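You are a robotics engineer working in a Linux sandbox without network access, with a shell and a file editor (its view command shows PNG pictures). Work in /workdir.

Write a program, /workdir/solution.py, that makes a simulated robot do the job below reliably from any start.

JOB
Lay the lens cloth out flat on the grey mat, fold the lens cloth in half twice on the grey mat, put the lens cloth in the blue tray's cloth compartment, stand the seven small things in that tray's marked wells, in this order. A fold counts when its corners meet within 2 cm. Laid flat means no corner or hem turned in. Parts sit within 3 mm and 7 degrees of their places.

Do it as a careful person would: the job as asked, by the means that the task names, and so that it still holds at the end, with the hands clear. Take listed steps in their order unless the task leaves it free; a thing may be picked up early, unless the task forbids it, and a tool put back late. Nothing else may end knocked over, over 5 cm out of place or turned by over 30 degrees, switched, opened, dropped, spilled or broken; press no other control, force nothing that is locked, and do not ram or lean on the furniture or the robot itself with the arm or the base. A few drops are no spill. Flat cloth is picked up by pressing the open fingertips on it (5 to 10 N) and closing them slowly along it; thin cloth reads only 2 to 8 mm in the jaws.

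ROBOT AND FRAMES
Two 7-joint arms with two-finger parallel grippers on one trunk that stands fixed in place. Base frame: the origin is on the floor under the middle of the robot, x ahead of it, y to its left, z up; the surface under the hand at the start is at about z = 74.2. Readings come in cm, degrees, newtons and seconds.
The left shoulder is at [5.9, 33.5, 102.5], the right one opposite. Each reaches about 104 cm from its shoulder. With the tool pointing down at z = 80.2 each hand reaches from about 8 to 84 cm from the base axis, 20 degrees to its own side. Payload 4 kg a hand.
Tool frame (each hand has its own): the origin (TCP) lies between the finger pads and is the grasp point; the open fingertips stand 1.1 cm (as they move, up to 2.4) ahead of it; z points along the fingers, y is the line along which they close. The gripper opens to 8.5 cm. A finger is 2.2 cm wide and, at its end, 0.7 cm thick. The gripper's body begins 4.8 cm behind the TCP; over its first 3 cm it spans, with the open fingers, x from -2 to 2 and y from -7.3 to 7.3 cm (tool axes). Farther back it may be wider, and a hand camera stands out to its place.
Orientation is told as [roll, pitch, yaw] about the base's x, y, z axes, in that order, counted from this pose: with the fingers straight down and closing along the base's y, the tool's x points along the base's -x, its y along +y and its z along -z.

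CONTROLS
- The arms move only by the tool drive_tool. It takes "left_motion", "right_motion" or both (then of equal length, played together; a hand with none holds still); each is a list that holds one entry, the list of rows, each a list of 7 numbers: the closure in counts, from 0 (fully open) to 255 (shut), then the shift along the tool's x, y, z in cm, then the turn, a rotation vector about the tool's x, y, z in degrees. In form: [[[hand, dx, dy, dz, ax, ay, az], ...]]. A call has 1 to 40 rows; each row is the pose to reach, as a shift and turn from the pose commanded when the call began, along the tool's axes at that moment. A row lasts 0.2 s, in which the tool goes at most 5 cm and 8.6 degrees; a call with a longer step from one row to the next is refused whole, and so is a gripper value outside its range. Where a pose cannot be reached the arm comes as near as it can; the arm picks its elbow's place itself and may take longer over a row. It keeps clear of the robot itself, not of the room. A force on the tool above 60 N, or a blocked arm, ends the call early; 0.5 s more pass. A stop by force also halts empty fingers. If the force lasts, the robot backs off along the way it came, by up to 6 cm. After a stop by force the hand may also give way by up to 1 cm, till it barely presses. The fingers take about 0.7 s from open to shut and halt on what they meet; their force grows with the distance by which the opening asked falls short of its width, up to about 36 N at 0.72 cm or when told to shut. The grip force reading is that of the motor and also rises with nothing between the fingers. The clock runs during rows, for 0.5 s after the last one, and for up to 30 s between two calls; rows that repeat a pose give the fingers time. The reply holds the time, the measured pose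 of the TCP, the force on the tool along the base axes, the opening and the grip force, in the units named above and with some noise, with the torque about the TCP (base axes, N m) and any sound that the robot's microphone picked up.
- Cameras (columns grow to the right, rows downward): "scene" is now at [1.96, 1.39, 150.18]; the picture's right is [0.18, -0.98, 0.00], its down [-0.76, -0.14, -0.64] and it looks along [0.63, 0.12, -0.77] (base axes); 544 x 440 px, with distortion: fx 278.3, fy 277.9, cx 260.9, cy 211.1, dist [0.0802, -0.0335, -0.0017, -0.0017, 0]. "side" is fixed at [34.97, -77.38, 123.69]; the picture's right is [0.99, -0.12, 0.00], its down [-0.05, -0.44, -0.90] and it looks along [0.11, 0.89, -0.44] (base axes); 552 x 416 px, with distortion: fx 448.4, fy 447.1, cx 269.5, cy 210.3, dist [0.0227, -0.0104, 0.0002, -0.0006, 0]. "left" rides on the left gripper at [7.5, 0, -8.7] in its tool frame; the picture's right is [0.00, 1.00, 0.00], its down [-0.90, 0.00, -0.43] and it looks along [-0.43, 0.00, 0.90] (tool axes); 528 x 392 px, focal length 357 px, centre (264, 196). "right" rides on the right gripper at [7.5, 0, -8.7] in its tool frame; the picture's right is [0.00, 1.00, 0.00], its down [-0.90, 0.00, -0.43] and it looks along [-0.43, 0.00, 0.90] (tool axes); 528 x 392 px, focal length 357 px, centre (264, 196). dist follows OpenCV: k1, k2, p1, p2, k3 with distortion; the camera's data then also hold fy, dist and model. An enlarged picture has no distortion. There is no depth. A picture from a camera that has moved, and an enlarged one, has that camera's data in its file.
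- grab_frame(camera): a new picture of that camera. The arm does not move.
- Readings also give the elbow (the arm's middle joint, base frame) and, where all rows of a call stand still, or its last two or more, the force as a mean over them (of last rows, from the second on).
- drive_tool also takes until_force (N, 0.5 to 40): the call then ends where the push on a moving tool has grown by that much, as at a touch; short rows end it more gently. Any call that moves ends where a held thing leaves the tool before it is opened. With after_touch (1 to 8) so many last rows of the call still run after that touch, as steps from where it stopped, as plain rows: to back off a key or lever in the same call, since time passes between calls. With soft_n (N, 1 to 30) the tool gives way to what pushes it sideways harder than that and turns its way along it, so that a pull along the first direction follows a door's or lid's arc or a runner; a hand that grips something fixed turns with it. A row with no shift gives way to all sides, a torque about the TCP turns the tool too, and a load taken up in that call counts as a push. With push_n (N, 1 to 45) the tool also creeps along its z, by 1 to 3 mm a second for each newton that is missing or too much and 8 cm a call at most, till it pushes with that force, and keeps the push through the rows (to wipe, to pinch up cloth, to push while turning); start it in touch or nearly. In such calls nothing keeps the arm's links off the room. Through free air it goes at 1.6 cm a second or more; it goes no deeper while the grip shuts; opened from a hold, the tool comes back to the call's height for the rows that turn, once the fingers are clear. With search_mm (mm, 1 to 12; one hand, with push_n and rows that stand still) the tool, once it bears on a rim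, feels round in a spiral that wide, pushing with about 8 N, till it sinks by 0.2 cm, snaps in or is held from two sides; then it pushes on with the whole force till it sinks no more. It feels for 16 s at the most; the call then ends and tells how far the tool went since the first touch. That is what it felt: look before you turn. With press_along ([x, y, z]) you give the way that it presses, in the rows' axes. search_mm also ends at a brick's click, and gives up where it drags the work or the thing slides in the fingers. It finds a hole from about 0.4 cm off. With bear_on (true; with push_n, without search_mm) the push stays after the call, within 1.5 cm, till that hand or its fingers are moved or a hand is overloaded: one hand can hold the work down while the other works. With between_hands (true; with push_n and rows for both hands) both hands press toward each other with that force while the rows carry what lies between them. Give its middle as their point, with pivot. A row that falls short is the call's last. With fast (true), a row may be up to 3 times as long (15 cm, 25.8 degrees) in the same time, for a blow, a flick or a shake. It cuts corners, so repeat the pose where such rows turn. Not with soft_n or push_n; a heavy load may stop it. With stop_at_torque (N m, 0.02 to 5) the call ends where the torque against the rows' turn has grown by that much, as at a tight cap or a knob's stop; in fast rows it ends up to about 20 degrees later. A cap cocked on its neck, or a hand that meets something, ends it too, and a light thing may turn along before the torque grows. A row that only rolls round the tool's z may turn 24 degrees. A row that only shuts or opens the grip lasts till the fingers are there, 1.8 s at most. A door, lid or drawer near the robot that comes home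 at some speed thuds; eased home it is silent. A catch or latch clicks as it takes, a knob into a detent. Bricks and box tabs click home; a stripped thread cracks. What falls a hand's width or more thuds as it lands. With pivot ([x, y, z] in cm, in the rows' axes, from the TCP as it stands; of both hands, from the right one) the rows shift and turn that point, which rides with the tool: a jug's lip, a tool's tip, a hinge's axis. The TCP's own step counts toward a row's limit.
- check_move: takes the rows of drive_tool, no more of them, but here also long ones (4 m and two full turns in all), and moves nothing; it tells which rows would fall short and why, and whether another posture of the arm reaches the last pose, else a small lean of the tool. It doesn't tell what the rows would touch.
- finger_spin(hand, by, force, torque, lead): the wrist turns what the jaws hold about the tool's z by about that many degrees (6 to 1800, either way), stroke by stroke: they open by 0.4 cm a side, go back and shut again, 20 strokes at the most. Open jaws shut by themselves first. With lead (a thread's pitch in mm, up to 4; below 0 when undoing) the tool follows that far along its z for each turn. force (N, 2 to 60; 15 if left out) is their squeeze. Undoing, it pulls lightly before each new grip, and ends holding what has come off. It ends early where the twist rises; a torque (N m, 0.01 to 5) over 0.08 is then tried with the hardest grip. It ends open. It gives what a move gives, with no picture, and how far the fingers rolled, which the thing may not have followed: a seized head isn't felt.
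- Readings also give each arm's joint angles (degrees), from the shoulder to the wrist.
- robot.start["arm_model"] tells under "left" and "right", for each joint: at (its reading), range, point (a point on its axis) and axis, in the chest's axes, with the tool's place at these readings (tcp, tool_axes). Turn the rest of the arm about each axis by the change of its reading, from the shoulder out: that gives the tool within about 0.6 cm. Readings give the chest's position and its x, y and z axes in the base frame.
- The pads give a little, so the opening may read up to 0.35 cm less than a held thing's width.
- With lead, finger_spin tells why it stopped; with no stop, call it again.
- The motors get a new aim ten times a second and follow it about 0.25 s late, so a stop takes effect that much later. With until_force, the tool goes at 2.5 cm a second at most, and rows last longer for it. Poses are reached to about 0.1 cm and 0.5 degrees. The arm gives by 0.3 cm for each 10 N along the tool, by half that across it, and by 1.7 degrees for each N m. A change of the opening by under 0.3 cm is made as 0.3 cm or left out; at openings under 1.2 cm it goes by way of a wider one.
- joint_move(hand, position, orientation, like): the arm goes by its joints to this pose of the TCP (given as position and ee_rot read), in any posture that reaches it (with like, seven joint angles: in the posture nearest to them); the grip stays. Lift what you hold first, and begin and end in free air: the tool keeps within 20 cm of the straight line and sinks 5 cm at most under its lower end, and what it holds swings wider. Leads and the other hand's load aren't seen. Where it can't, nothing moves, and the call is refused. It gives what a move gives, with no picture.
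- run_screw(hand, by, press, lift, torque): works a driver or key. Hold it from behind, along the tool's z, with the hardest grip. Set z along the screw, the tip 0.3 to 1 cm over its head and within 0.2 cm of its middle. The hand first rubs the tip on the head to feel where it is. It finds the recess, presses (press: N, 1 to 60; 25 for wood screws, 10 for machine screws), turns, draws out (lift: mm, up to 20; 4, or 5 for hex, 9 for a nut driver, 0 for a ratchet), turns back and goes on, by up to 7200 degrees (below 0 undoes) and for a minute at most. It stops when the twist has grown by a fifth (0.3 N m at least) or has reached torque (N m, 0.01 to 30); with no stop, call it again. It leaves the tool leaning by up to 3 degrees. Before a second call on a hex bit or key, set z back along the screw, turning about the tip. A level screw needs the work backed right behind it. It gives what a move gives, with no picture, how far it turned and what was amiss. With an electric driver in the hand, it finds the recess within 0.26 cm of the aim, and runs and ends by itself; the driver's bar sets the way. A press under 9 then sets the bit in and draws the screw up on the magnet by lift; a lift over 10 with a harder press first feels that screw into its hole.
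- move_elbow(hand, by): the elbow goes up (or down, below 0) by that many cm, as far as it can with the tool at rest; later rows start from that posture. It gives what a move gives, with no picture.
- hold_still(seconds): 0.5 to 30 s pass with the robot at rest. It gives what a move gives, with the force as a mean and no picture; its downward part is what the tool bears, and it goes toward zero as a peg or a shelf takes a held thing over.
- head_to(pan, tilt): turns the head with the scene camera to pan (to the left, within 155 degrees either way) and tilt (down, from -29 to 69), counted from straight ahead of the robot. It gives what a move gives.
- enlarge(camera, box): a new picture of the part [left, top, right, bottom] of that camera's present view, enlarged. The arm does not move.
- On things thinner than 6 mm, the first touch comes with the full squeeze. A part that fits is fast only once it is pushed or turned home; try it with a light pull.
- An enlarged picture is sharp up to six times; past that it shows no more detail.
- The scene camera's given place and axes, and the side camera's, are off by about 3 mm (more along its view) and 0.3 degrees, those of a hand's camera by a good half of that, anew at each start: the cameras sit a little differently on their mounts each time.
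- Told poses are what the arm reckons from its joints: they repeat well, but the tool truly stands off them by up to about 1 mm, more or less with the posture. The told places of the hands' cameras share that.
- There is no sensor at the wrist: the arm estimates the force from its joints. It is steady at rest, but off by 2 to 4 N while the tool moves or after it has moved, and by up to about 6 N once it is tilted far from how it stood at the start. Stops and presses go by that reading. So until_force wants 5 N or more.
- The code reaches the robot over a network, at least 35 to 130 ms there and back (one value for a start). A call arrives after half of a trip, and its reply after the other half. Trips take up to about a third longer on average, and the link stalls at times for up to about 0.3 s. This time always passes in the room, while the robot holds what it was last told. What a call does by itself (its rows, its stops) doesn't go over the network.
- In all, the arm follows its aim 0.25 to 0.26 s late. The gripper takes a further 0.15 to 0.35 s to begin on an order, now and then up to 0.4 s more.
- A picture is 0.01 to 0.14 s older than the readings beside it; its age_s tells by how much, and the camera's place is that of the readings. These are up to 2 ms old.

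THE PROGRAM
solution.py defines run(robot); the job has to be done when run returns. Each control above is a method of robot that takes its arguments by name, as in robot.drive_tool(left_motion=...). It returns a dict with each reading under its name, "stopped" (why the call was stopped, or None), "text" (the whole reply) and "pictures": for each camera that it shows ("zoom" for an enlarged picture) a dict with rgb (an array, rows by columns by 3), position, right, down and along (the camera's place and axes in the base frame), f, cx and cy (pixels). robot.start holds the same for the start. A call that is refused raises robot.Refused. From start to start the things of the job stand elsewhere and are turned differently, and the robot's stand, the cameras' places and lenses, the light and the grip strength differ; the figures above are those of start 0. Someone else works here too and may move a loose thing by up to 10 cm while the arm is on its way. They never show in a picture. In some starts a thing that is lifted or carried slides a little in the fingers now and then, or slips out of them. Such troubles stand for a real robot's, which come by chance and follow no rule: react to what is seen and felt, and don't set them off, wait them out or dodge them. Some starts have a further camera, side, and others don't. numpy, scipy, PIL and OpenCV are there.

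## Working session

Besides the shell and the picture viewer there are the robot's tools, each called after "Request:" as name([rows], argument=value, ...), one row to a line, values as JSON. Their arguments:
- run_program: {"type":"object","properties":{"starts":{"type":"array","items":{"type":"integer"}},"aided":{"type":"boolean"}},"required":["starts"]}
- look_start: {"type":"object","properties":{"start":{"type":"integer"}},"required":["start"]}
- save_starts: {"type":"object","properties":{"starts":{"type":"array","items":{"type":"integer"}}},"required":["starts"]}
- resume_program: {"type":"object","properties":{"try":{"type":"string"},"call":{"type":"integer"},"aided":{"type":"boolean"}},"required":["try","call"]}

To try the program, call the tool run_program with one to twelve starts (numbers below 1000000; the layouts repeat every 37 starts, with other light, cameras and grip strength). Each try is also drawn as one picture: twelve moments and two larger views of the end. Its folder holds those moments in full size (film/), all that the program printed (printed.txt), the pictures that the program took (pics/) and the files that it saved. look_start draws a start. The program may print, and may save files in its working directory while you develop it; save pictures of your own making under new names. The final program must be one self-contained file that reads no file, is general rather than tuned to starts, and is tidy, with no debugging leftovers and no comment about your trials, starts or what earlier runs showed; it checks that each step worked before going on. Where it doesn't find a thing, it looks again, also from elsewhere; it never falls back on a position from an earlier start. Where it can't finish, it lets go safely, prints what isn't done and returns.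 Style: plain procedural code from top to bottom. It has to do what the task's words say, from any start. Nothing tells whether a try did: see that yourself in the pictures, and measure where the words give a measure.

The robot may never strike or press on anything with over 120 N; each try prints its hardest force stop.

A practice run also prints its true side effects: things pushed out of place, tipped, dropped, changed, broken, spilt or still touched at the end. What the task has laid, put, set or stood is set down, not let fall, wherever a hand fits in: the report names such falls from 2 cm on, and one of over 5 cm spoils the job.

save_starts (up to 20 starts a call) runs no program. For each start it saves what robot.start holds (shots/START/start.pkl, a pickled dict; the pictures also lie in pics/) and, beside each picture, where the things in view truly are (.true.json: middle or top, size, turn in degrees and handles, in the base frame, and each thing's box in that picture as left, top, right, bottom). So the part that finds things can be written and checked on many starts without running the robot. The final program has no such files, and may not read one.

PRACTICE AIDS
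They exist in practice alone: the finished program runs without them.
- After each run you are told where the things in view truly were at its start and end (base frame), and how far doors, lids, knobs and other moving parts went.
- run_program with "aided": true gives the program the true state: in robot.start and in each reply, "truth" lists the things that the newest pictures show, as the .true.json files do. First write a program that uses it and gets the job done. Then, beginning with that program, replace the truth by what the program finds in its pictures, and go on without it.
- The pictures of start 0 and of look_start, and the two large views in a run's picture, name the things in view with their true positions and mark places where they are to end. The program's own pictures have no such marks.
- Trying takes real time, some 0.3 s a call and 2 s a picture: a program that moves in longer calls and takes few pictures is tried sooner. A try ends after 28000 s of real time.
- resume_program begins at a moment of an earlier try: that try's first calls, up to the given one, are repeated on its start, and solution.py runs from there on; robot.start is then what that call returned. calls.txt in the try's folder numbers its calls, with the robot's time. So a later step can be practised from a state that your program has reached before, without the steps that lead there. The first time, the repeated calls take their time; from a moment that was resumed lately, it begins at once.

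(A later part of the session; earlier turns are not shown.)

```bash
cd /workdir; cat dev/base.py dev/cam.py dev/bench.py dev/main.py
```

```text
import itertools
import math
import re

import cv2
import numpy as np
from scipy import ndimage, optimize
from scipy.spatial.transform import Rotation as Rot

HANDS = ("left", "right")
CAMERAS = ("left", "right", "scene")
OTHER = {"left": "right", "right": "left"}
SIDE = {"left": 1, "right": -1}
SHOULDER = {"left": np.array([6.0, 33.0, 102.5]), "right": np.array([6.0, -33.0, 102.5])}
UPPER_ARM, FOREARM, WRIST_TO_TCP = 42.08, 31.43, 30.95
ARM_SPAN = (25.0, 71.0)
WRIST_SWING = 160.0
FULL_OPENING = 8.53
TABLE_TOP = 74.0
MAT_TOP = 74.2
MAT_HALF = 19.0
WHITE_OVER_MAT = np.array([2.22, 2.14, 1.99])
CLOTH_SIDE = 30.0
CELL = 0.2
PINCH_OPENING = 5.5
UP = np.array([0.0, 0.0, 1.0])
S = {}


# ---------------------------------------------------------------- geometry

def vec(*parts):
    return np.concatenate([np.ravel(p) for p in parts]).astype(float)


def norm(v):
    return float(np.linalg.norm(v))


def unit(v):
    return np.asarray(v, float) / (norm(v) + 1e-12)


def heading(v):
    return math.degrees(math.atan2(v[1], v[0]))


def toward(degrees):
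    return vec(math.cos(math.radians(degrees)), math.sin(math.radians(degrees)))


def left_of(v):
    return vec(-v[1], v[0])


def wrap(degrees, period=360.0):
    return (degrees + period / 2) % period - period / 2


def tool_axes(yaw, lean=(0.0, 0.0)):
    """Tool axes for a yaw and a lean (a level vector in degrees: where the fingers point)."""
    tilt = Rot.from_rotvec([lean[1], -lean[0], 0.0], degrees=True)
    return (tilt * Rot.from_euler("z", yaw, degrees=True)).as_matrix() @ np.diag([-1.0, 1.0, -1.0])


def angle_between(a, b):
    return math.degrees(math.acos(np.clip((np.trace(a.T @ b) - 1) / 2, -1, 1)))


# ---------------------------------------------------------------- arms

def note(reply):
    S["now"] = reply
    return reply


def pos(hand):
    return vec(S["now"][hand + "_position"])


def axes(hand):
    return Rot.from_euler("xyz", S["now"][hand + "_ee_rot"], degrees=True).as_matrix() @ tool_axes(0)


def width(hand):
    return S["now"][hand + "_grip_width"]


def bearing(hand, p):
    return heading(p[:2] - SHOULDER[hand][:2])


def attitude(hand):
    """Present yaw (unwound as the wrist joint stands) and lean."""
    R = axes(hand)
    lean = unit(R[:2, 2]) * math.degrees(math.acos(np.clip(-R[2, 2], -1, 1)))
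    yaw = heading(-(tool_axes(0) @ tool_axes(0, lean).T @ R)[:, 0])
    wrist = S["now"][hand + "_joint angles"][6]
    expected = bearing(hand, pos(hand)) - 180 + (wrist if hand == "right" else -wrist)
    return expected + wrap(yaw - expected), lean


def wrist_yaw(hand, p, yaw):
    """The same yaw, unwound into the wrist's range at p."""
    middle = bearing(hand, p) - 180
    return middle + wrap(yaw - middle)


def swing(hand, p, yaw):
    """How far the wrist is turned from the middle of its range."""
    return yaw - bearing(hand, p) + 180


def wrist_place(p, lean):
    a = math.radians(norm(lean))
    return p - WRIST_TO_TCP * vec(math.sin(a) * unit(lean), -math.cos(a))


def arm_points(hand, p, lean):
    """Points along the forearm and the hand, with the elbow up."""
    wrist = wrist_place(p, lean_to_reach(hand, p, lean))
    out, span = unit(wrist - SHOULDER[hand]), norm(wrist - SHOULDER[hand])
    along = (UPPER_ARM ** 2 - FOREARM ** 2 + span ** 2) / (2 * span)
    elbow = SHOULDER[hand] + along * out + math.sqrt(max(UPPER_ARM ** 2 - along ** 2, 0)) * unit(UP - out[2] * out)
    return np.r_[np.linspace(elbow, wrist, 8), np.linspace(wrist, 0.75 * p + 0.25 * wrist, 8)]


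def arms_apart(plans):
    """The least distance between the two arms' middle lines at their planned places on the bench."""
    a, b = (arm_points(h, vec(plans[h]["xy"], 76.5), plans[h]["lean"]) for h in HANDS)
    return np.linalg.norm(a[:, None] - b, axis=-1).min()


def overreach(hand, p, lean):
    """By how much the wrist would be too far from the shoulder (above 0) or too near it (below 0)."""
    span = norm(wrist_place(p, lean) - SHOULDER[hand])
    return span - np.clip(span, *ARM_SPAN)


def lean_to_reach(hand, p, lean=(0.0, 0.0)):
    """The lean, with as much more of it to or from the shoulder as the arm needs to get to p."""
    lean = vec(lean)
    sign = np.sign(overreach(hand, p, lean))
    if not sign:
        return lean
    out, least, most = sign * toward(bearing(hand, p)), 0.0, max(80 - norm(lean), 1.0)
    for _ in range(11):
        more = (least + most) / 2
        least, most = (more, most) if sign * overreach(hand, p, lean + more * out) > 0 else (least, more)
    return lean + most * out


def counts(opening):
    return float(np.clip(255 * (1 - opening / FULL_OPENING), 0, 255))


def play(paths, **options):
    """Plays rows given per hand as (position, axes, opening) in the base frame."""
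    first, total = 0, len(next(iter(paths.values())))
    while first < total:
        gap = max(max(norm(path[first][0] - pos(h)) / 4.7, angle_between(path[first][1], axes(h)) / 8.2)
                  for h, path in paths.items())
        lead = min(int(gap), 20)
        motions = {}
        for hand, path in paths.items():
            p0, R0 = pos(hand), axes(hand)
            rows = [vec(counts(g), R0.T @ (p - p0), Rot.from_matrix(R0.T @ R).as_rotvec(degrees=True))
                    for p, R, g in path[first:first + 40 - lead]]
            rows = [vec(rows[0][0], rows[0][1:] * (k + 1) / (lead + 1)) for k in range(lead)] + rows
            motions[hand + "_motion"] = [[row.tolist() for row in rows]]
            S["opening"][hand] = FULL_OPENING * (1 - rows[-1][0] / 255)
        stopped = note(S["robot"].drive_tool(**motions, **options))["stopped"] or ""
        if stopped and "left the tool" not in stopped:
            return stopped
        row = re.search(r"row (\d+)", stopped)
        first += max(int(row.group(1)) - lead, 1) if row else 40 - lead
    return None


def move(routes, step=4.5, turn=7.8, rest=0, **options):
    """Moves hands together through waypoints: dicts with any of p, yaw, lean, opening, step."""
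    at = {h: dict(zip(("yaw", "lean"), attitude(h)), p=pos(h), opening=S["opening"][h]) for h in routes}
    paths = {h: [] for h in routes}

    def between(h, a, b, t):
        p = a["p"] + t * (b["p"] - a["p"])
        lean = lean_to_reach(h, p, a["lean"] + t * (b["lean"] - a["lean"]))
        return p, tool_axes(a["yaw"] + t * (b["yaw"] - a["yaw"]), lean), b["opening"]

    for ways in zip(*routes.values()):
        to = {h: {**at[h], "step": step, **way} for h, way in zip(routes, ways)}
        ts = np.linspace(0, 1, 41)
        effort = np.zeros(40)
        for h in routes:
            to[h]["p"], to[h]["lean"] = vec(to[h]["p"]), vec(to[h]["lean"])
            poses = [between(h, at[h], to[h], t) for t in ts]
            effort = np.maximum(effort, [max(norm(b[0] - a[0]) / to[h]["step"], angle_between(a[1], b[1]) / turn, 1e-6)
                                         for a, b in zip(poses, poses[1:])])
        done = vec(0, np.cumsum(effort))
        for t in np.interp(np.linspace(0, done[-1], math.ceil(done[-1]) + 1)[1:], done, ts):
            for h in routes:
                paths[h].append(between(h, at[h], to[h], t))
        at = to
    return play({h: path + [path[-1]] * rest for h, path in paths.items()}, **options)


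def go(hand, *ways, **options):
    return move({hand: ways}, **options)


def begin(robot):
    S.update(robot=robot, now=robot.start, opening={h: FULL_OPENING for h in HANDS},
             eye=vec(robot.start["pictures"]["scene"]["position"][:2]), gaze=vec(0, 0), mount=np.zeros(6),
             white={camera: 200.0 for camera in CAMERAS}, loose=[], stowed=[])


def settle_posture(hand, p, yaw):
    """Goes by the joints to an upright, elbow-up posture."""
    side = 1 if hand == "right" else -1
    b = bearing(hand, p)
    like = [side * b, 20, 0, 85, 0, 75, side * wrap(yaw - b + 180)]
    try:
        note(S["robot"].joint_move(hand=hand, position=p.tolist(), orientation=[0, 0, wrap(yaw)], like=like))
    except S["robot"].Refused:
        note(S["robot"].move_elbow(hand=hand, by=20))


def tip_ahead(opening):
    """How far the fingertips stand ahead of the TCP."""
    return 2.4 - 5.7 * (0.9945 - math.sqrt(1 - (opening / 11.4 - 0.1045) ** 2))


def gripper_gap(p, R, opening, balls):
    """The least gap between the gripper at a pose and balls given as rows of x, y, z, radius."""
    if not len(balls):
        return 99.0
    half = opening / 2
    boxes = np.array([[-1.1, 1.1, half + 0.8, -2.0, 2.4], [-1.9, 1.9, min(half + 3.2, 7.3), -4.8, -1.5],
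                      [-2.0, 2.0, 7.3, -7.8, -4.8], [-4.5, 4.5, 4.5, -35.0, -7.8], [0.0, 9.2, 2.5, -11.0, -7.0]])
    x, y, z = ((balls[:, :3] - p) @ R).T[:, :, None]
    outside = np.maximum([np.maximum(boxes[:, 0] - x, x - boxes[:, 1]), abs(y) - boxes[:, 2],
                          np.maximum(boxes[:, 3] - z, z - boxes[:, 4])], 0)
    return float((np.linalg.norm(outside, axis=0) - balls[:, 3:]).min())


# ---------------------------------------------------------------- cameras

def lens(pic):
    K = np.array([[pic["f"], 0, pic["cx"]], [0, pic.get("fy", pic["f"]), pic["cy"]], [0, 0, 1.0]])
    return K, np.asarray(pic.get("dist", np.zeros(5)), float)


def frame_of(pic):
    return np.array([pic["right"], pic["down"], pic["along"]], float)


def project(pic, points):
    """Pixel places (column, row) of points in the base frame."""
    q = (np.asarray(points, float) - pic["position"]) @ frame_of(pic).T
    depth = np.maximum(q[..., 2], 1e-3)
    x, y = q[..., 0] / depth, q[..., 1] / depth
    K, (k1, k2, p1, p2, k3) = lens(pic)
    r2 = np.minimum(x * x + y * y, 2.0)
    radial = 1 + r2 * (k1 + r2 * (k2 + r2 * k3))
    x, y = x * radial + 2 * p1 * x * y + p2 * (r2 + 2 * x * x), y * radial + p1 * (r2 + 2 * y * y) + 2 * p2 * x * y
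    return np.stack([K[0, 0] * x + K[0, 2] - 0.5, K[1, 1] * y + K[1, 2] - 0.5], -1)


def rays(pic, pixels):
    pixels = np.asarray(pixels, float)
    flat = cv2.undistortPoints(pixels.reshape(-1, 1, 2) + 0.5, *lens(pic)).reshape(-1, 2)
    d = np.c_[flat, np.ones(len(flat))] @ frame_of(pic)
    return (d / np.linalg.norm(d, axis=1, keepdims=True)).reshape(pixels.shape[:-1] + (3,))


def on_level(pic, pixels, z):
    """Where the pixels' rays meet the height z."""
    d = rays(pic, pixels)
    return (pic["position"] + d * (z - pic["position"][2]) / np.minimum(d[..., 2:], -1e-3))[..., :2]


def level_grid(centre, half, z, cell):
    """Points of a level square, laid out as seen from above with x up and y to the left."""
    steps = np.arange(half, -half - cell / 2, -cell)
    x, y = np.meshgrid(centre[0] + steps, centre[1] + steps, indexing="ij")
    return np.stack([x, y, np.full_like(x, z)], -1)


def sample(pic, image, points, outside=0):
    uv = project(pic, points).astype(np.float32)
    return cv2.remap(image, uv[..., 0], uv[..., 1], cv2.INTER_LINEAR, borderValue=outside)


def remounted(pic, mount):
    """The picture with its camera shifted (cm) and turned (degrees) along the camera's own axes."""
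    frame = frame_of(pic)
    right, down, along = Rot.from_rotvec(mount[3:], degrees=True).as_matrix().T @ frame
    return {**pic, "position": pic["position"] + mount[:3] @ frame, "right": right, "down": down, "along": along}


def corrected(pic, camera):
    """The picture with its camera's true place and with "tone": its colours as shares of the table's white."""
    tone = (pic["rgb"] / S["white"][camera]).astype(np.float32)
    return {**remounted(pic, S["mount"] * (camera == "scene")), "tone": tone}


def photo(camera):
    return corrected(S["robot"].grab_frame(camera=camera)["pictures"][camera], camera)


def zoom(camera, pic, points):
    """An enlarged picture that holds the given points; pic is the camera's present whole view."""
    size = vec(pic["rgb"].shape[1::-1])
    uv = project(pic, np.reshape(points, (-1, 3)))
    half = min(max(np.ptp(uv, axis=0) / size), 1.0) * size / 2
    middle = np.clip((uv.min(0) + uv.max(0)) / 2, half, size - half)
    reply = S["robot"].enlarge(camera=camera, box=vec(middle - half, middle + half).tolist())
    return corrected(reply["pictures"]["zoom"], camera)


def pinkness(pic):
    r, g, b = np.moveaxis(cv2.GaussianBlur(pic["tone"], (0, 0), 0.8), -1, 0)
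    return np.minimum((r - g) / 0.34, (b - g) / 0.11) / (r + 0.05)


def largest(mask):
    """The largest connected part of a mask, without its specks."""
    labels, count = ndimage.label(ndimage.binary_opening(mask, np.ones((2, 2))))
    return labels == 1 + np.argmax(np.bincount(labels.ravel(), minlength=2)[1:])


# ---------------------------------------------------------------- the bench

def on_bench(x, y):
    """Base place of a point given from the mat's middle: x away from the robot, y to its left."""
    return S["mat"] + x * toward(S["yaw"]) + y * toward(S["yaw"] + 90)


def from_bench(p):
    d = np.asarray(p)[..., :2] - S["mat"]
    return np.stack([d @ toward(S["yaw"]), d @ toward(S["yaw"] + 90)], -1)


def rough_mat(pic):
    """Middle and turn of the dark square within a light border, or None."""
    grid = level_grid((50, -15), 80, MAT_TOP, 0.5)
    rgb = sample(pic, pic["rgb"], grid).astype(np.float32)
    white = np.percentile(rgb.min(-1), 95)
    light = (rgb.min(-1) > 0.65 * white).astype(np.float32)
    grey = ((rgb.max(-1) < 0.6 * white) & (rgb.min(-1) > 0.6 * rgb.max(-1))).astype(np.float32)
    offsets = level_grid((0, 0), 31, 0, 0.5)[..., :2]
    best = (0.0, None, None)
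    for yaw in range(-45, 45, 3):
        out = np.maximum(abs(offsets @ toward(yaw)), abs(offsets @ toward(yaw + 90))) - MAT_HALF
        inside, border = (out < -0.5).astype(np.float32), ((out > 0.5) & (out < 2.5)).astype(np.float32)
        score = cv2.filter2D(grey, -1, inside / inside.sum()) * cv2.filter2D(light, -1, border / border.sum())
        if score.max() > best[0]:
            best = (score.max(), grid[np.unravel_index(score.argmax(), score.shape)][:2], yaw)
    return best[1:] if best[0] > 0.4 else None


def mat_edges(pic, middle, yaw, span):
    """Points on the mat's edges in a picture, with each one's side (0 to 3)."""
    light = pic["rgb"].astype(np.float32).min(-1)
    across = np.linspace(-span, span, 61)
    points, sides = [], []
    for side in range(4):
        out = toward(yaw + 90 * side)
        for along in np.arange(-18, 18.1, 0.5):
            line = middle + along * left_of(out) + (MAT_HALF + across[:, None]) * out
            profile = sample(pic, light, np.c_[line, np.full(61, MAT_TOP)][None], np.nan)[0]
            dark, bright = profile[:6].mean(), profile[-6:].mean()
            if bright > 1.8 * dark and np.ptp(profile) < 1.25 * (bright - dark):
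                share = np.clip((profile - dark) / (bright - dark), 0, 1).mean()
                points.append(middle + along * left_of(out) + (MAT_HALF + span * (1 - 2 * share)) * out)
                sides.append(side)
    return np.reshape(points, (-1, 2)), np.array(sides)


def edge_misses(points, sides, middle, yaw):
    turn = np.radians(yaw + 90 * sides)
    return ((points - middle) * np.c_[np.cos(turn), np.sin(turn)]).sum(1) - MAT_HALF


def fit_mat(pic, middle, yaw):
    for span in (2.0, 1.0):
        points, sides = mat_edges(pic, middle, yaw, span)
        if len(points) < 80:
            return None
        fit = optimize.least_squares(lambda v: edge_misses(points, sides, v[:2], v[2]), vec(middle, yaw),
                                     loss="soft_l1", f_scale=0.1).x
        middle, yaw = fit[:2], fit[2]
    return middle, yaw


def within_reach(hand, xy, nearest, farthest):
    d = xy - SHOULDER[hand][:2]
    return SHOULDER[hand][:2] + unit(d) * np.clip(norm(d), nearest, farthest)


def parking(hand):
    aside = np.clip(40 - SIDE[hand] * S["mat"][1], 48, 60) if len(S["hands"]) > 1 else 48
    return vec(within_reach(hand, on_bench(0, aside * SIDE[hand]), 36, 56), 108)


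def park(*hands):
    """Takes hands up and out of the scene camera's view of the work."""
    routes = {}
    for h in hands or S["hands"]:
        p = parking(h)
        routes[h] = [dict(p=vec(pos(h)[:2], max(pos(h)[2], 96))),
                     dict(p=p, yaw=bearing(h, p) - 180 + 60 * SIDE[h], lean=(0, 0))]
    if move(routes):
        for h in 2 * list(routes):
            go(h, dict(p=vec(within_reach(h, pos(h)[:2], 30, norm(pos(h) - SHOULDER[h]) - 12), pos(h)[2] + 4)))
            go(h, routes[h][1])
    for h, (_, place) in routes.items():
        aside = (S["now"][h + "_elbow"] - SHOULDER[h])[:2] @ toward(bearing(h, pos(h)) + 90)
        if abs(aside) > 7 or norm(pos(h) - place["p"]) > 3:
            settle_posture(h, place["p"], place["yaw"])


def turn_head(xy):
    """Turns the head toward a place on the bench and notes its view."""
    d = vec(xy) - S["eye"]
    if norm(d - S["gaze"]) > 0.5:
        note(S["robot"].head_to(pan=heading(d), tilt=min(math.degrees(math.atan2(76, norm(d))), 68)))
    S.update(gaze=d, scene=photo("scene"))


def hand_view(hand, target, height, yaw):
    """A picture of the target from the hand's camera, that high above it."""
    p = vec(target[:2] + (7.5 - 0.27 * height) * toward(yaw), target[2] + height - 8.7)
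    go(hand, dict(p=p, yaw=wrist_yaw(hand, p, yaw), lean=(0, 0), opening=FULL_OPENING), rest=2)
    return photo(hand)


def find_bench():
    """Finds the mat, clears the view and corrects the scene camera on the mat's edges."""
    for aim in (None, (50, 0), (40, -40), (40, 40)):
        if aim:
            turn_head(aim)
        found = rough_mat(photo("scene"))
        if found:
            break
    else:
        return False
    S["mat"], turn = found
    S["yaw"] = heading(S["mat"]) + wrap(turn - heading(S["mat"]), 90)
    S["hands"] = [h for h in HANDS if norm(S["mat"] - SHOULDER[h][:2]) < 88]
    for h in S["hands"]:
        settle_posture(h, parking(h), bearing(h, parking(h)) - 180 + 60 * SIDE[h])
    turn_head(on_bench(0, 8))
    found = rough_mat(S["scene"])
    found = found and fit_mat(S["scene"], *found)
    if not found:
        return False
    S["mat"], S["yaw"] = found[0], S["yaw"] + wrap(found[1] - S["yaw"], 90)
    views = [("scene", zoom("scene", S["scene"], level_grid(S["mat"], 23, MAT_TOP, 23)))]
    for h in S["hands"]:
        corner = min((on_bench(x, 15 * SIDE[h]) for x in (-15, 15)),
                     key=lambda c: abs(norm(c - SHOULDER[h][:2]) - 46))
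        go(h, dict(p=vec(corner, 102)))
        views += [(h, hand_view(h, vec(corner, MAT_TOP), 34, bearing(h, corner) + turn)) for turn in (90, -90)]
        park(h)
    calibrate(views)
    return True


def calibrate(views):
    """Notes each camera's white, and fits the mat's pose and the scene camera's mount to the mat's edges."""
    for camera, pic in views:
        tones = sample(pic, pic["rgb"].astype(np.float32), level_grid(S["mat"], 17, MAT_TOP, 0.5), (np.nan,) * 3)
        S["white"][camera] = np.nanmedian(tones, axis=(0, 1)) * WHITE_OVER_MAT
    for span in (2.0, 0.8):
        seen = []
        for camera, pic in views:
            fixed = remounted(pic, S["mount"] * (camera == "scene"))
            points, sides = mat_edges(fixed, S["mat"], S["yaw"], span)
            if len(points):
                seen.append((camera == "scene", pic, project(fixed, np.c_[points, [MAT_TOP] * len(points)]), sides))

        def misses(v):
            return vec(*[edge_misses(on_level(remounted(pic, v[3:] * free), uv, MAT_TOP), sides, v[:2], v[2])
                         for free, pic, uv, sides in seen], v[3:])

        fit = optimize.least_squares(misses, vec(S["mat"], S["yaw"], S["mount"]), loss="soft_l1", f_scale=0.3).x
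        S.update(mat=fit[:2], yaw=fit[2], mount=fit[3:])


# ---------------------------------------------------------------- the job

def is_in_compartment(cloth):
    return (abs(from_tray(cloth["outline"]) - COMPARTMENT) < 11).all()


def fold_and_stow(cloth, tolerance):
    """Folds the flat cloth twice and puts it in the tray; tells whether it lies there with its corners together."""
    fold_once(cloth)
    cloth = see_cloth()
    pairs = has_size(cloth, 15, 30) and square_up(cloth)
    cloth = pairs and see_cloth()
    if not cloth or not has_size(cloth, 15, 30) or norm(cloth["middle"] - sum(pairs.values()) / 2) > 9.5:
        return False
    fold_again(cloth, pairs)
    for _ in range(3):
        cloth = see_cloth()
        if not cloth or max(frame_size(cloth)) > 19 or abs(from_bench(cloth["outline"])).max() > MAT_HALF + 1:
            return False
        if not align_corners(cloth, MAT_TOP, tolerance) or not find_tray():
            return False
        carry_to_tray(cloth)
        cloth = see_cloth()
        if cloth and is_in_compartment(cloth):
            return align_corners(cloth, TRAY_FLOOR, tolerance + 0.2)
    return False


def do_job():
    """Gives what could not be done, or None."""
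    if not find_bench():
        return "anything, as the grey mat was not found"
    if len(S["hands"]) < 2:
        return "anything, as only one hand reaches the mat"
    if not find_tray():
        return "anything, as the blue tray was not found"
    survey([kind for kind, thing in THINGS.items() for _ in thing["wells"]])
    for tolerance in (1.5, 1.5, 1.6, 1.6, 1.7, 1.8, 1.8):
        cloth = lay_flat()
        if cloth is None:
            return "laying the lens cloth flat, and all that follows"
        if fold_and_stow(cloth, tolerance):
            missing = stow_things()
            return missing and "standing these in their wells: " + ", ".join(missing)
    return "folding the lens cloth into the tray, and all that follows"


def run(robot):
    begin(robot)
    undone = do_job()
    if "hands" in S:
        park()
    print("Not done: " + undone if undone else "Done.")
```

```bash
cd /workdir; cat dev/see.py
```

```text
# ---------------------------------------------------------------- the small things and the tray: seeing them

BLOCK_TOP = 77.4
TRAY_FLOOR = 74.4
WELL_FLOOR = 74.8
TRAY_HALF = np.array([15.4, 10.4])
COMPARTMENT = (-5.2, 0.0)
BLOCK_MIDDLE = (9.78, 0.0)
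BLOCK_HALF = (5.15, 9.87)
BOX, BLOCK = "cover glass box", "block of wells"
# Per thing: its wells (x, y in the tray), the TCP's height over its foot when held, its width there,
# and its parts from the top down, each a colour and rings of (height, radius).
THINGS = {
    BOX: dict(wells=((7.03, 6.78), (7.03, 0.95)), grip=5.7, across=1.8, parts=(("green", ((0, 1), (5, 1))),)),
    "air blower": dict(wells=((12.2, 6.5),), grip=5.8, across=4.5, parts=(
        ("black", ((6.7, 0.58), (10.4, 0.2))),
        ("orange", ((0, 1.9), (0.4, 2.25), (3.6, 2.25), (5, 2.0), (6.1, 1.3), (6.7, 0.6))))),
    "lens fluid bottle": dict(wells=((12.2, -0.41),), grip=5.9, across=3.3, parts=(
        ("red", ((6.8, 0.9), (8.1, 0.9), (9.2, 0.4))), ("white", ((0, 1.65), (5.6, 1.65), (6.6, 0.8))))),
    "swab tube": dict(wells=((12.2, -6.81),), grip=5.9, across=2.4, parts=(
        ("white", ((7.5, 1.28), (9, 1.28))), ("yellow", ((0, 1.2), (7.5, 1.2))))),
    "lens brush": dict(wells=((7.02, -7.9),), grip=6.2, across=1.3, parts=(
        ("brown", ((7, 0.5), (7.8, 0.68), (8.8, 0.35))), ("grey", ((0, 0.64), (7, 0.64))))),
    "pen torch": dict(wells=((7.02, -3.99),), grip=7.6, across=1.95, parts=(
        ("black", ((6.6, 0.97), (8.2, 0.97))), ("black", ((0, 0.8), (6.6, 0.8))))),
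}
# Per colour: its tone, and how far its hue and its brightness may stray.
COLOURS = {"green": ((0.38, 0.7, 0.5), 0.17, 0.6), "orange": ((0.76, 0.33, 0.2), 0.17, 0.6),
           "red": ((0.8, 0.26, 0.24), 0.17, 0.6), "yellow": ((0.76, 0.62, 0.23), 0.22, 0.6),
           "white": ((0.95, 0.95, 0.95), 0.13, 0.35), "grey": ((0.5, 0.51, 0.53), 0.11, 0.3),
           "brown": ((0.29, 0.26, 0.24), 0.11, 0.3), "black": ((0.17, 0.17, 0.17), 0.13, 0.5),
           "blue": ((0.25, 0.4, 0.75), 0.28, 0.8), "dark": ((0.33, 0.33, 0.33), 0.13, 0.5)}


def in_tray(x, y):
    return S["tray"][:2] + x * toward(S["tray"][2]) + y * toward(S["tray"][2] + 90)


def from_tray(p):
    d = np.asarray(p)[..., :2] - S["tray"][:2]
    return np.stack([d @ toward(S["tray"][2]), d @ toward(S["tray"][2] + 90)], -1)


def ground(p):
    """The height of what a thing rests on: the table, the mat, the block or the folded cloth in the tray."""
    z = np.where(abs(from_bench(p)).max(-1) < MAT_HALF, MAT_TOP, TABLE_TOP)
    if "tray" not in S:
        return z
    q = from_tray(p)
    return np.where((abs(q) > TRAY_HALF).any(-1), z, np.where(q[..., 0] > 4.6, BLOCK_TOP, TRAY_FLOOR + 0.7))


def is_open_bench(p, margin):
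    """Whether places lie behind the table's front edge and that far from the tray."""
    off_tray = (abs(from_tray(p)) > TRAY_HALF + margin).any(-1) if "tray" in S else True
    return off_tray & (from_bench(p)[..., 0] > -22)


def shade(tone):
    """Two measures of hue and one of brightness."""
    r, g, b = np.moveaxis(np.log(np.asarray(tone, np.float32) + 0.05), -1, 0)
    return np.stack([r - g, b - g, np.maximum(r, g)], -1)


def shaded(pic):
    """The picture with "shade", evened out for the camera's exposure by the table and the mat."""
    grid = level_grid(on_bench(8, 8), 60, TABLE_TOP, 1.0)
    seen = sample(pic, pic["tone"][..., 1], grid, np.nan) * np.where(ground(grid) > TABLE_TOP, WHITE_OVER_MAT[1], 1)
    seen = seen[np.isfinite(seen) & is_open_bench(grid, 3)]
    return {**pic, "shade": shade(cv2.GaussianBlur(pic["tone"], (0, 0), 0.6) / (np.percentile(seen, 60) if len(seen) else 1))}


def shades_at(pic, points):
    return sample(pic, pic["shade"], points, (np.nan,) * 3)


def likeness(shades, colour):
    tone, hue, light = COLOURS[colour]
    return np.nan_to_num(np.exp(-0.5 * (((shades - shade(tone)) / np.float32([hue, hue, light])) ** 2).sum(-1)))


def edge_strength(pic, points, outs, gap):
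    step = np.linalg.norm(shades_at(pic, points - gap * outs) - shades_at(pic, points + gap * outs), axis=-1)
    return np.nan_to_num(step / (step + 0.25))


def turned(yaw):
    return Rot.from_euler("z", yaw, degrees=True).as_matrix()


def footprint(kind):
    if kind == BOX:
        return np.array([(2.2, 0.9), (-2.2, 0.9), (-2.2, -0.9), (2.2, -0.9)])
    return np.array([toward(a) for a in range(0, 360, 15)])


def part_corners(kind, rings):
    return np.array([(r * x, r * y, z) for z, r in rings for x, y in footprint(kind)])


def all_corners(kind):
    return np.vstack([part_corners(kind, rings) for _, rings in THINGS[kind]["parts"]])


def resting(kind, xy, R):
    """A thing turned by R that rests on the bench with its middle over xy."""
    if kind == BLOCK:
        return dict(kind=kind, xy=vec(xy), R=R, foot=vec(xy, BLOCK_TOP), stands=True)
    corners = all_corners(kind)
    foot = vec(xy - R[:2, 2] * corners[:, 2].max() / 2, ground(xy) - (corners @ R[2]).min())
    return dict(kind=kind, xy=vec(xy), R=R, foot=foot, stands=R[2, 2] > 0.9)


def along_loop(corners, view):
    """Evenly spaced points round a convex loop, and the ways out of it there as seen along view."""
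    loop = np.r_[corners, corners[:1]]
    steps = np.cross(np.diff(loop, axis=0), unit(view))
    lengths = np.linalg.norm(steps, axis=1) + 1e-9
    at = np.interp(np.arange(0.2, lengths.sum(), 0.4), vec(0, np.cumsum(lengths)), range(len(loop)))
    k = at.astype(int)
    points, outs = loop[k] + (at - k)[:, None] * (loop[k + 1] - loop[k]), steps[k] / lengths[k, None]
    return points, outs * np.sign(((points - corners.mean(0)) * outs).sum(1, keepdims=True))


def block_outline(block):
    """The edges of the block's top: its border and the rims of its wells."""
    def loop(corners):
        return along_loop(block["foot"] + np.c_[corners, np.zeros(len(corners))] @ block["R"].T, UP)

    rims = []
    for kind, thing in THINGS.items():
        shape = np.sign(footprint(BOX)) * (0.95, 2.25) if kind == BOX else footprint(kind) * (thing["parts"][-1][1][1][1] + 0.07)
        rims += [loop(shape + well - BLOCK_MIDDLE) for well in thing["wells"]]
    points, outs = np.concatenate(rims, axis=1)
    border, beyond = loop(np.sign(footprint(BOX)) * BLOCK_HALF)
    return [("dark", points, -outs), ("dark", border, beyond), ("blue", border, -beyond)]


def outline_of(thing, pic):
    """Per part: its colour, points along its outline as the camera sees it, and the ways out of it there."""
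    if thing["kind"] == BLOCK:
        return block_outline(thing)
    nearer, parts = [], []
    for colour, rings in THINGS[thing["kind"]]["parts"]:
        corners = thing["foot"] + part_corners(thing["kind"], rings) @ thing["R"].T
        uv = project(pic, corners).astype(np.float32)
        hull = cv2.convexHull(uv, returnPoints=False)[:, 0]
        points, outs = along_loop(corners[hull], corners.mean(0) - pic["position"])
        shown = [all(cv2.pointPolygonTest(h, q.tolist(), False) < 0 for h in nearer) for q in project(pic, points)]
        nearer.append(uv[hull])
        if any(shown):
            parts.append((colour, points[shown], outs[shown]))
    return parts


def match(thing, pic, shifts, gap):
    """How well the picture shows the thing when moved by each shift: from 0 to 1."""
    scores = []
    for colour, points, outs in outline_of(thing, pic):
        points = points + shifts[:, None]
        like = likeness(shades_at(pic, points - max(gap, 0.25) * outs), colour)
        scores.append(((like + like.mean(1, keepdims=True)) / 2 * edge_strength(pic, points, outs, gap)).mean(1))
    return np.prod(np.array(scores) + 0.02, axis=0) ** (1 / len(scores))


def best_place(kind, views, xy, turns, half, cell):
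    """The resting place near xy, with one of the turns, that fits the views best."""
    shifts, found = level_grid((0, 0), half, 0, cell).reshape(-1, 3), []
    for R in turns:
        scores = np.mean([match(resting(kind, xy, R), pic, shifts, max(0.8 * cell, 0.1)) for pic in views], axis=0)
        near = np.linalg.norm(shifts - shifts[scores.argmax()], axis=1) < 3 * cell
        weights = np.maximum(scores - 0.95 * scores.max(), 0) * near
        found.append((scores.max(), xy + weights @ shifts[:, :2] / weights.sum(), R))
    score, xy, R = max(found, key=lambda f: f[0])
    return dict(resting(kind, xy, R), score=score)


def refined(thing, views):
    """The thing with its place and turn fitted closely."""
    kind, fitted = thing["kind"], thing
    for half, cell, spin in ((0.6, 0.15, 2.0), (0.25, 0.05, 0.5)):
        spins = [0] if thing["stands"] and kind not in (BOX, BLOCK) else spin * np.arange(-4, 5) / (1 + 3 * (kind == BLOCK))
        fitted = best_place(kind, views, fitted["xy"], [turned(a) @ fitted["R"] for a in spins], half, cell)
    return dict(fitted, score=thing["score"], fit=fitted["score"])


def stances(kind, standing):
    """The turns in which a thing may stand, or lie."""
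    yaws = range(0, 180, 12) if kind == BOX else [0] if standing else range(0, 360, 10)
    return [turned(yaw) @ Rot.from_euler("x", 0 if standing else 90, degrees=True).as_matrix() for yaw in yaws]


def likely_spots(kind, pic, middle, half):
    """Places on the bench over which the picture shows the thing's main colour against the bench's own."""
    colour = next(c for c, _ in THINGS[kind]["parts"][::-1] if c != "white")
    grid = level_grid(middle, half, 0, 0.4)
    grid[..., 2] = ground(grid) + 1.5
    shades = shades_at(pic, grid)
    light = np.nan_to_num(shades[..., 2])
    odd = abs(light - ndimage.median_filter(light, 11)) / 0.25 + np.nan_to_num(np.ptp(shades[..., :2], axis=-1))
    weight = cv2.GaussianBlur(likeness(shades, colour) * np.minimum(odd, 1) * (from_bench(grid)[..., 0] > -22), (0, 0), 1.5)
    spots = []
    while len(spots) < 8 and weight.max() > 0.1:
        spots.append(grid[np.unravel_index(weight.argmax(), weight.shape)][:2])
        weight[np.linalg.norm(grid[..., :2] - spots[-1], axis=-1) < 3.5] = 0
    return spots


def scene_view(xy, half):
    turn_head(xy)
    return shaded(zoom("scene", S["scene"], [level_grid(xy, half, z, 2 * half) for z in (TABLE_TOP, 80)]))


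def sightings(kind, pic, middle, half):
    """Poses in which the scene camera's picture may show the thing."""
    found, eye = [], pic["position"]
    for spot in likely_spots(kind, pic, middle, half):
        rise = 6.0 if kind == "lens fluid bottle" else 1.5
        under = spot + (eye[:2] - spot) * rise / (eye[2] - TABLE_TOP)
        found.append(best_place(kind, [pic], under, stances(kind, True), 3.6, 0.3))
    if sum(t["score"] > 0.28 for t in distinct(found)) < len(THINGS[kind]["wells"]):
        for spot in likely_spots(kind, pic, middle, half):
            found.append(best_place(kind, [pic], spot, stances(kind, False), 4.4, 0.4))
    return found


def distinct(things):
    """The sightings from the best down, without those that lie on a better one."""
    kept = []
    for thing in sorted(things, key=lambda t: -t["score"]):
        if all(norm(thing["xy"] - other["xy"]) > 2.5 for other in kept):
            kept.append(thing)
    return kept


def survey(kinds, thorough=False):
    """Looks over the bench from the head for these loose things and notes the best sighting of each."""
    park()
    seen = []
    for k, area in enumerate(((-3, 38), (0, 0), (28, 38), (28, 0), (28, -38), (0, -45))):
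        pic = scene_view(on_bench(*area), 23)
        seen += [t for kind in set(kinds) for t in sightings(kind, pic, on_bench(*area), 23)
                 if t["score"] > 0.16 and all(norm(t["xy"] - u["xy"]) > 3.3 for u in S["stowed"])]
        S["loose"] = [t for kind in set(kinds) for t in distinct(t for t in seen if t["kind"] == kind)[:kinds.count(kind)]]
        if not thorough and sum(t["score"] > 0.255 for t in S["loose"]) == len(kinds):
            break
    return distinct(t for t in seen if t["kind"] == kinds[0])


def fit_tray(views, half):
    """Fits the tray's pose, from near the one that is noted, to the edges of its block; tells whether it fits."""
    turns = [turned(S["tray"][2] + a) for a in np.arange(-3 * half, 3.1 * half, 1.0)]
    blocks = [refined(best_place(BLOCK, [pic], in_tray(*BLOCK_MIDDLE), turns, half, 0.25), [pic]) for pic in views]
    if min(b["score"] for b in blocks) < 0.17 or norm(blocks[0]["xy"] - blocks[-1]["xy"]) > 1.2:
        return False
    way = unit(sum(b["R"][:2, 0] for b in blocks))
    S["tray"] = vec(np.mean([b["xy"] for b in blocks], axis=0) - BLOCK_MIDDLE[0] * way, heading(way))
    return True


def find_tray():
    """Finds the blue tray from the head; its block of wells is at the end that shows least blue."""
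    park()
    for area in ((-1, -32), (15, -32), (-1, -45), (0, 0)):
        pic, grid = scene_view(on_bench(*area), 26), level_grid(on_bench(*area), 30, BLOCK_TOP - 1, 0.25)
        blue = (likeness(shades_at(pic, grid), "blue") > 0.3) & (abs(from_bench(grid)[..., 0] - 3) < 25.5)
        points = grid[largest(ndimage.binary_dilation(blue, iterations=2)) & blue][:, :2]
        if len(points) > 500:
            middle, size, turn = cv2.minAreaRect(points.astype(np.float32))
            way = toward(turn + 90 * (size[1] > size[0]))
            S["tray"] = vec(middle, heading(way * np.sign((middle - points.mean(0)) @ way)))
            if fit_tray([pic], 2.0):
                return True
    return False


def balls_of(thing):
    """Balls (x, y, z, radius) that fill a thing."""
    rings = np.array(sorted(ring for _, rings in THINGS[thing["kind"]]["parts"] for ring in rings))
    heights = np.linspace(0.8, rings[-1, 0] - 0.4, 10)
    local = np.array([(x, 0, z) for x in ((-1.3, 0, 1.3) if thing["kind"] == BOX else (0,)) for z in heights])
    return np.c_[thing["foot"] + local @ thing["R"].T, np.interp(local[:, 2], *rings.T)]


def obstacles(save=None):
    """Balls for the tray's near walls and for all small things, save one that is about to be taken."""
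    things = [t for t in S["loose"] + S["stowed"] if save is None or norm(t["xy"] - save["xy"]) > 2]
    walls = [in_tray(x, 10.2) for x in range(-15, 16)] + [in_tray(-15.2, y) for y in range(-10, 10)]
    return np.vstack([[vec(xy, 76.6, 0.8) for xy in walls]] + [balls_of(t) for t in things])
```

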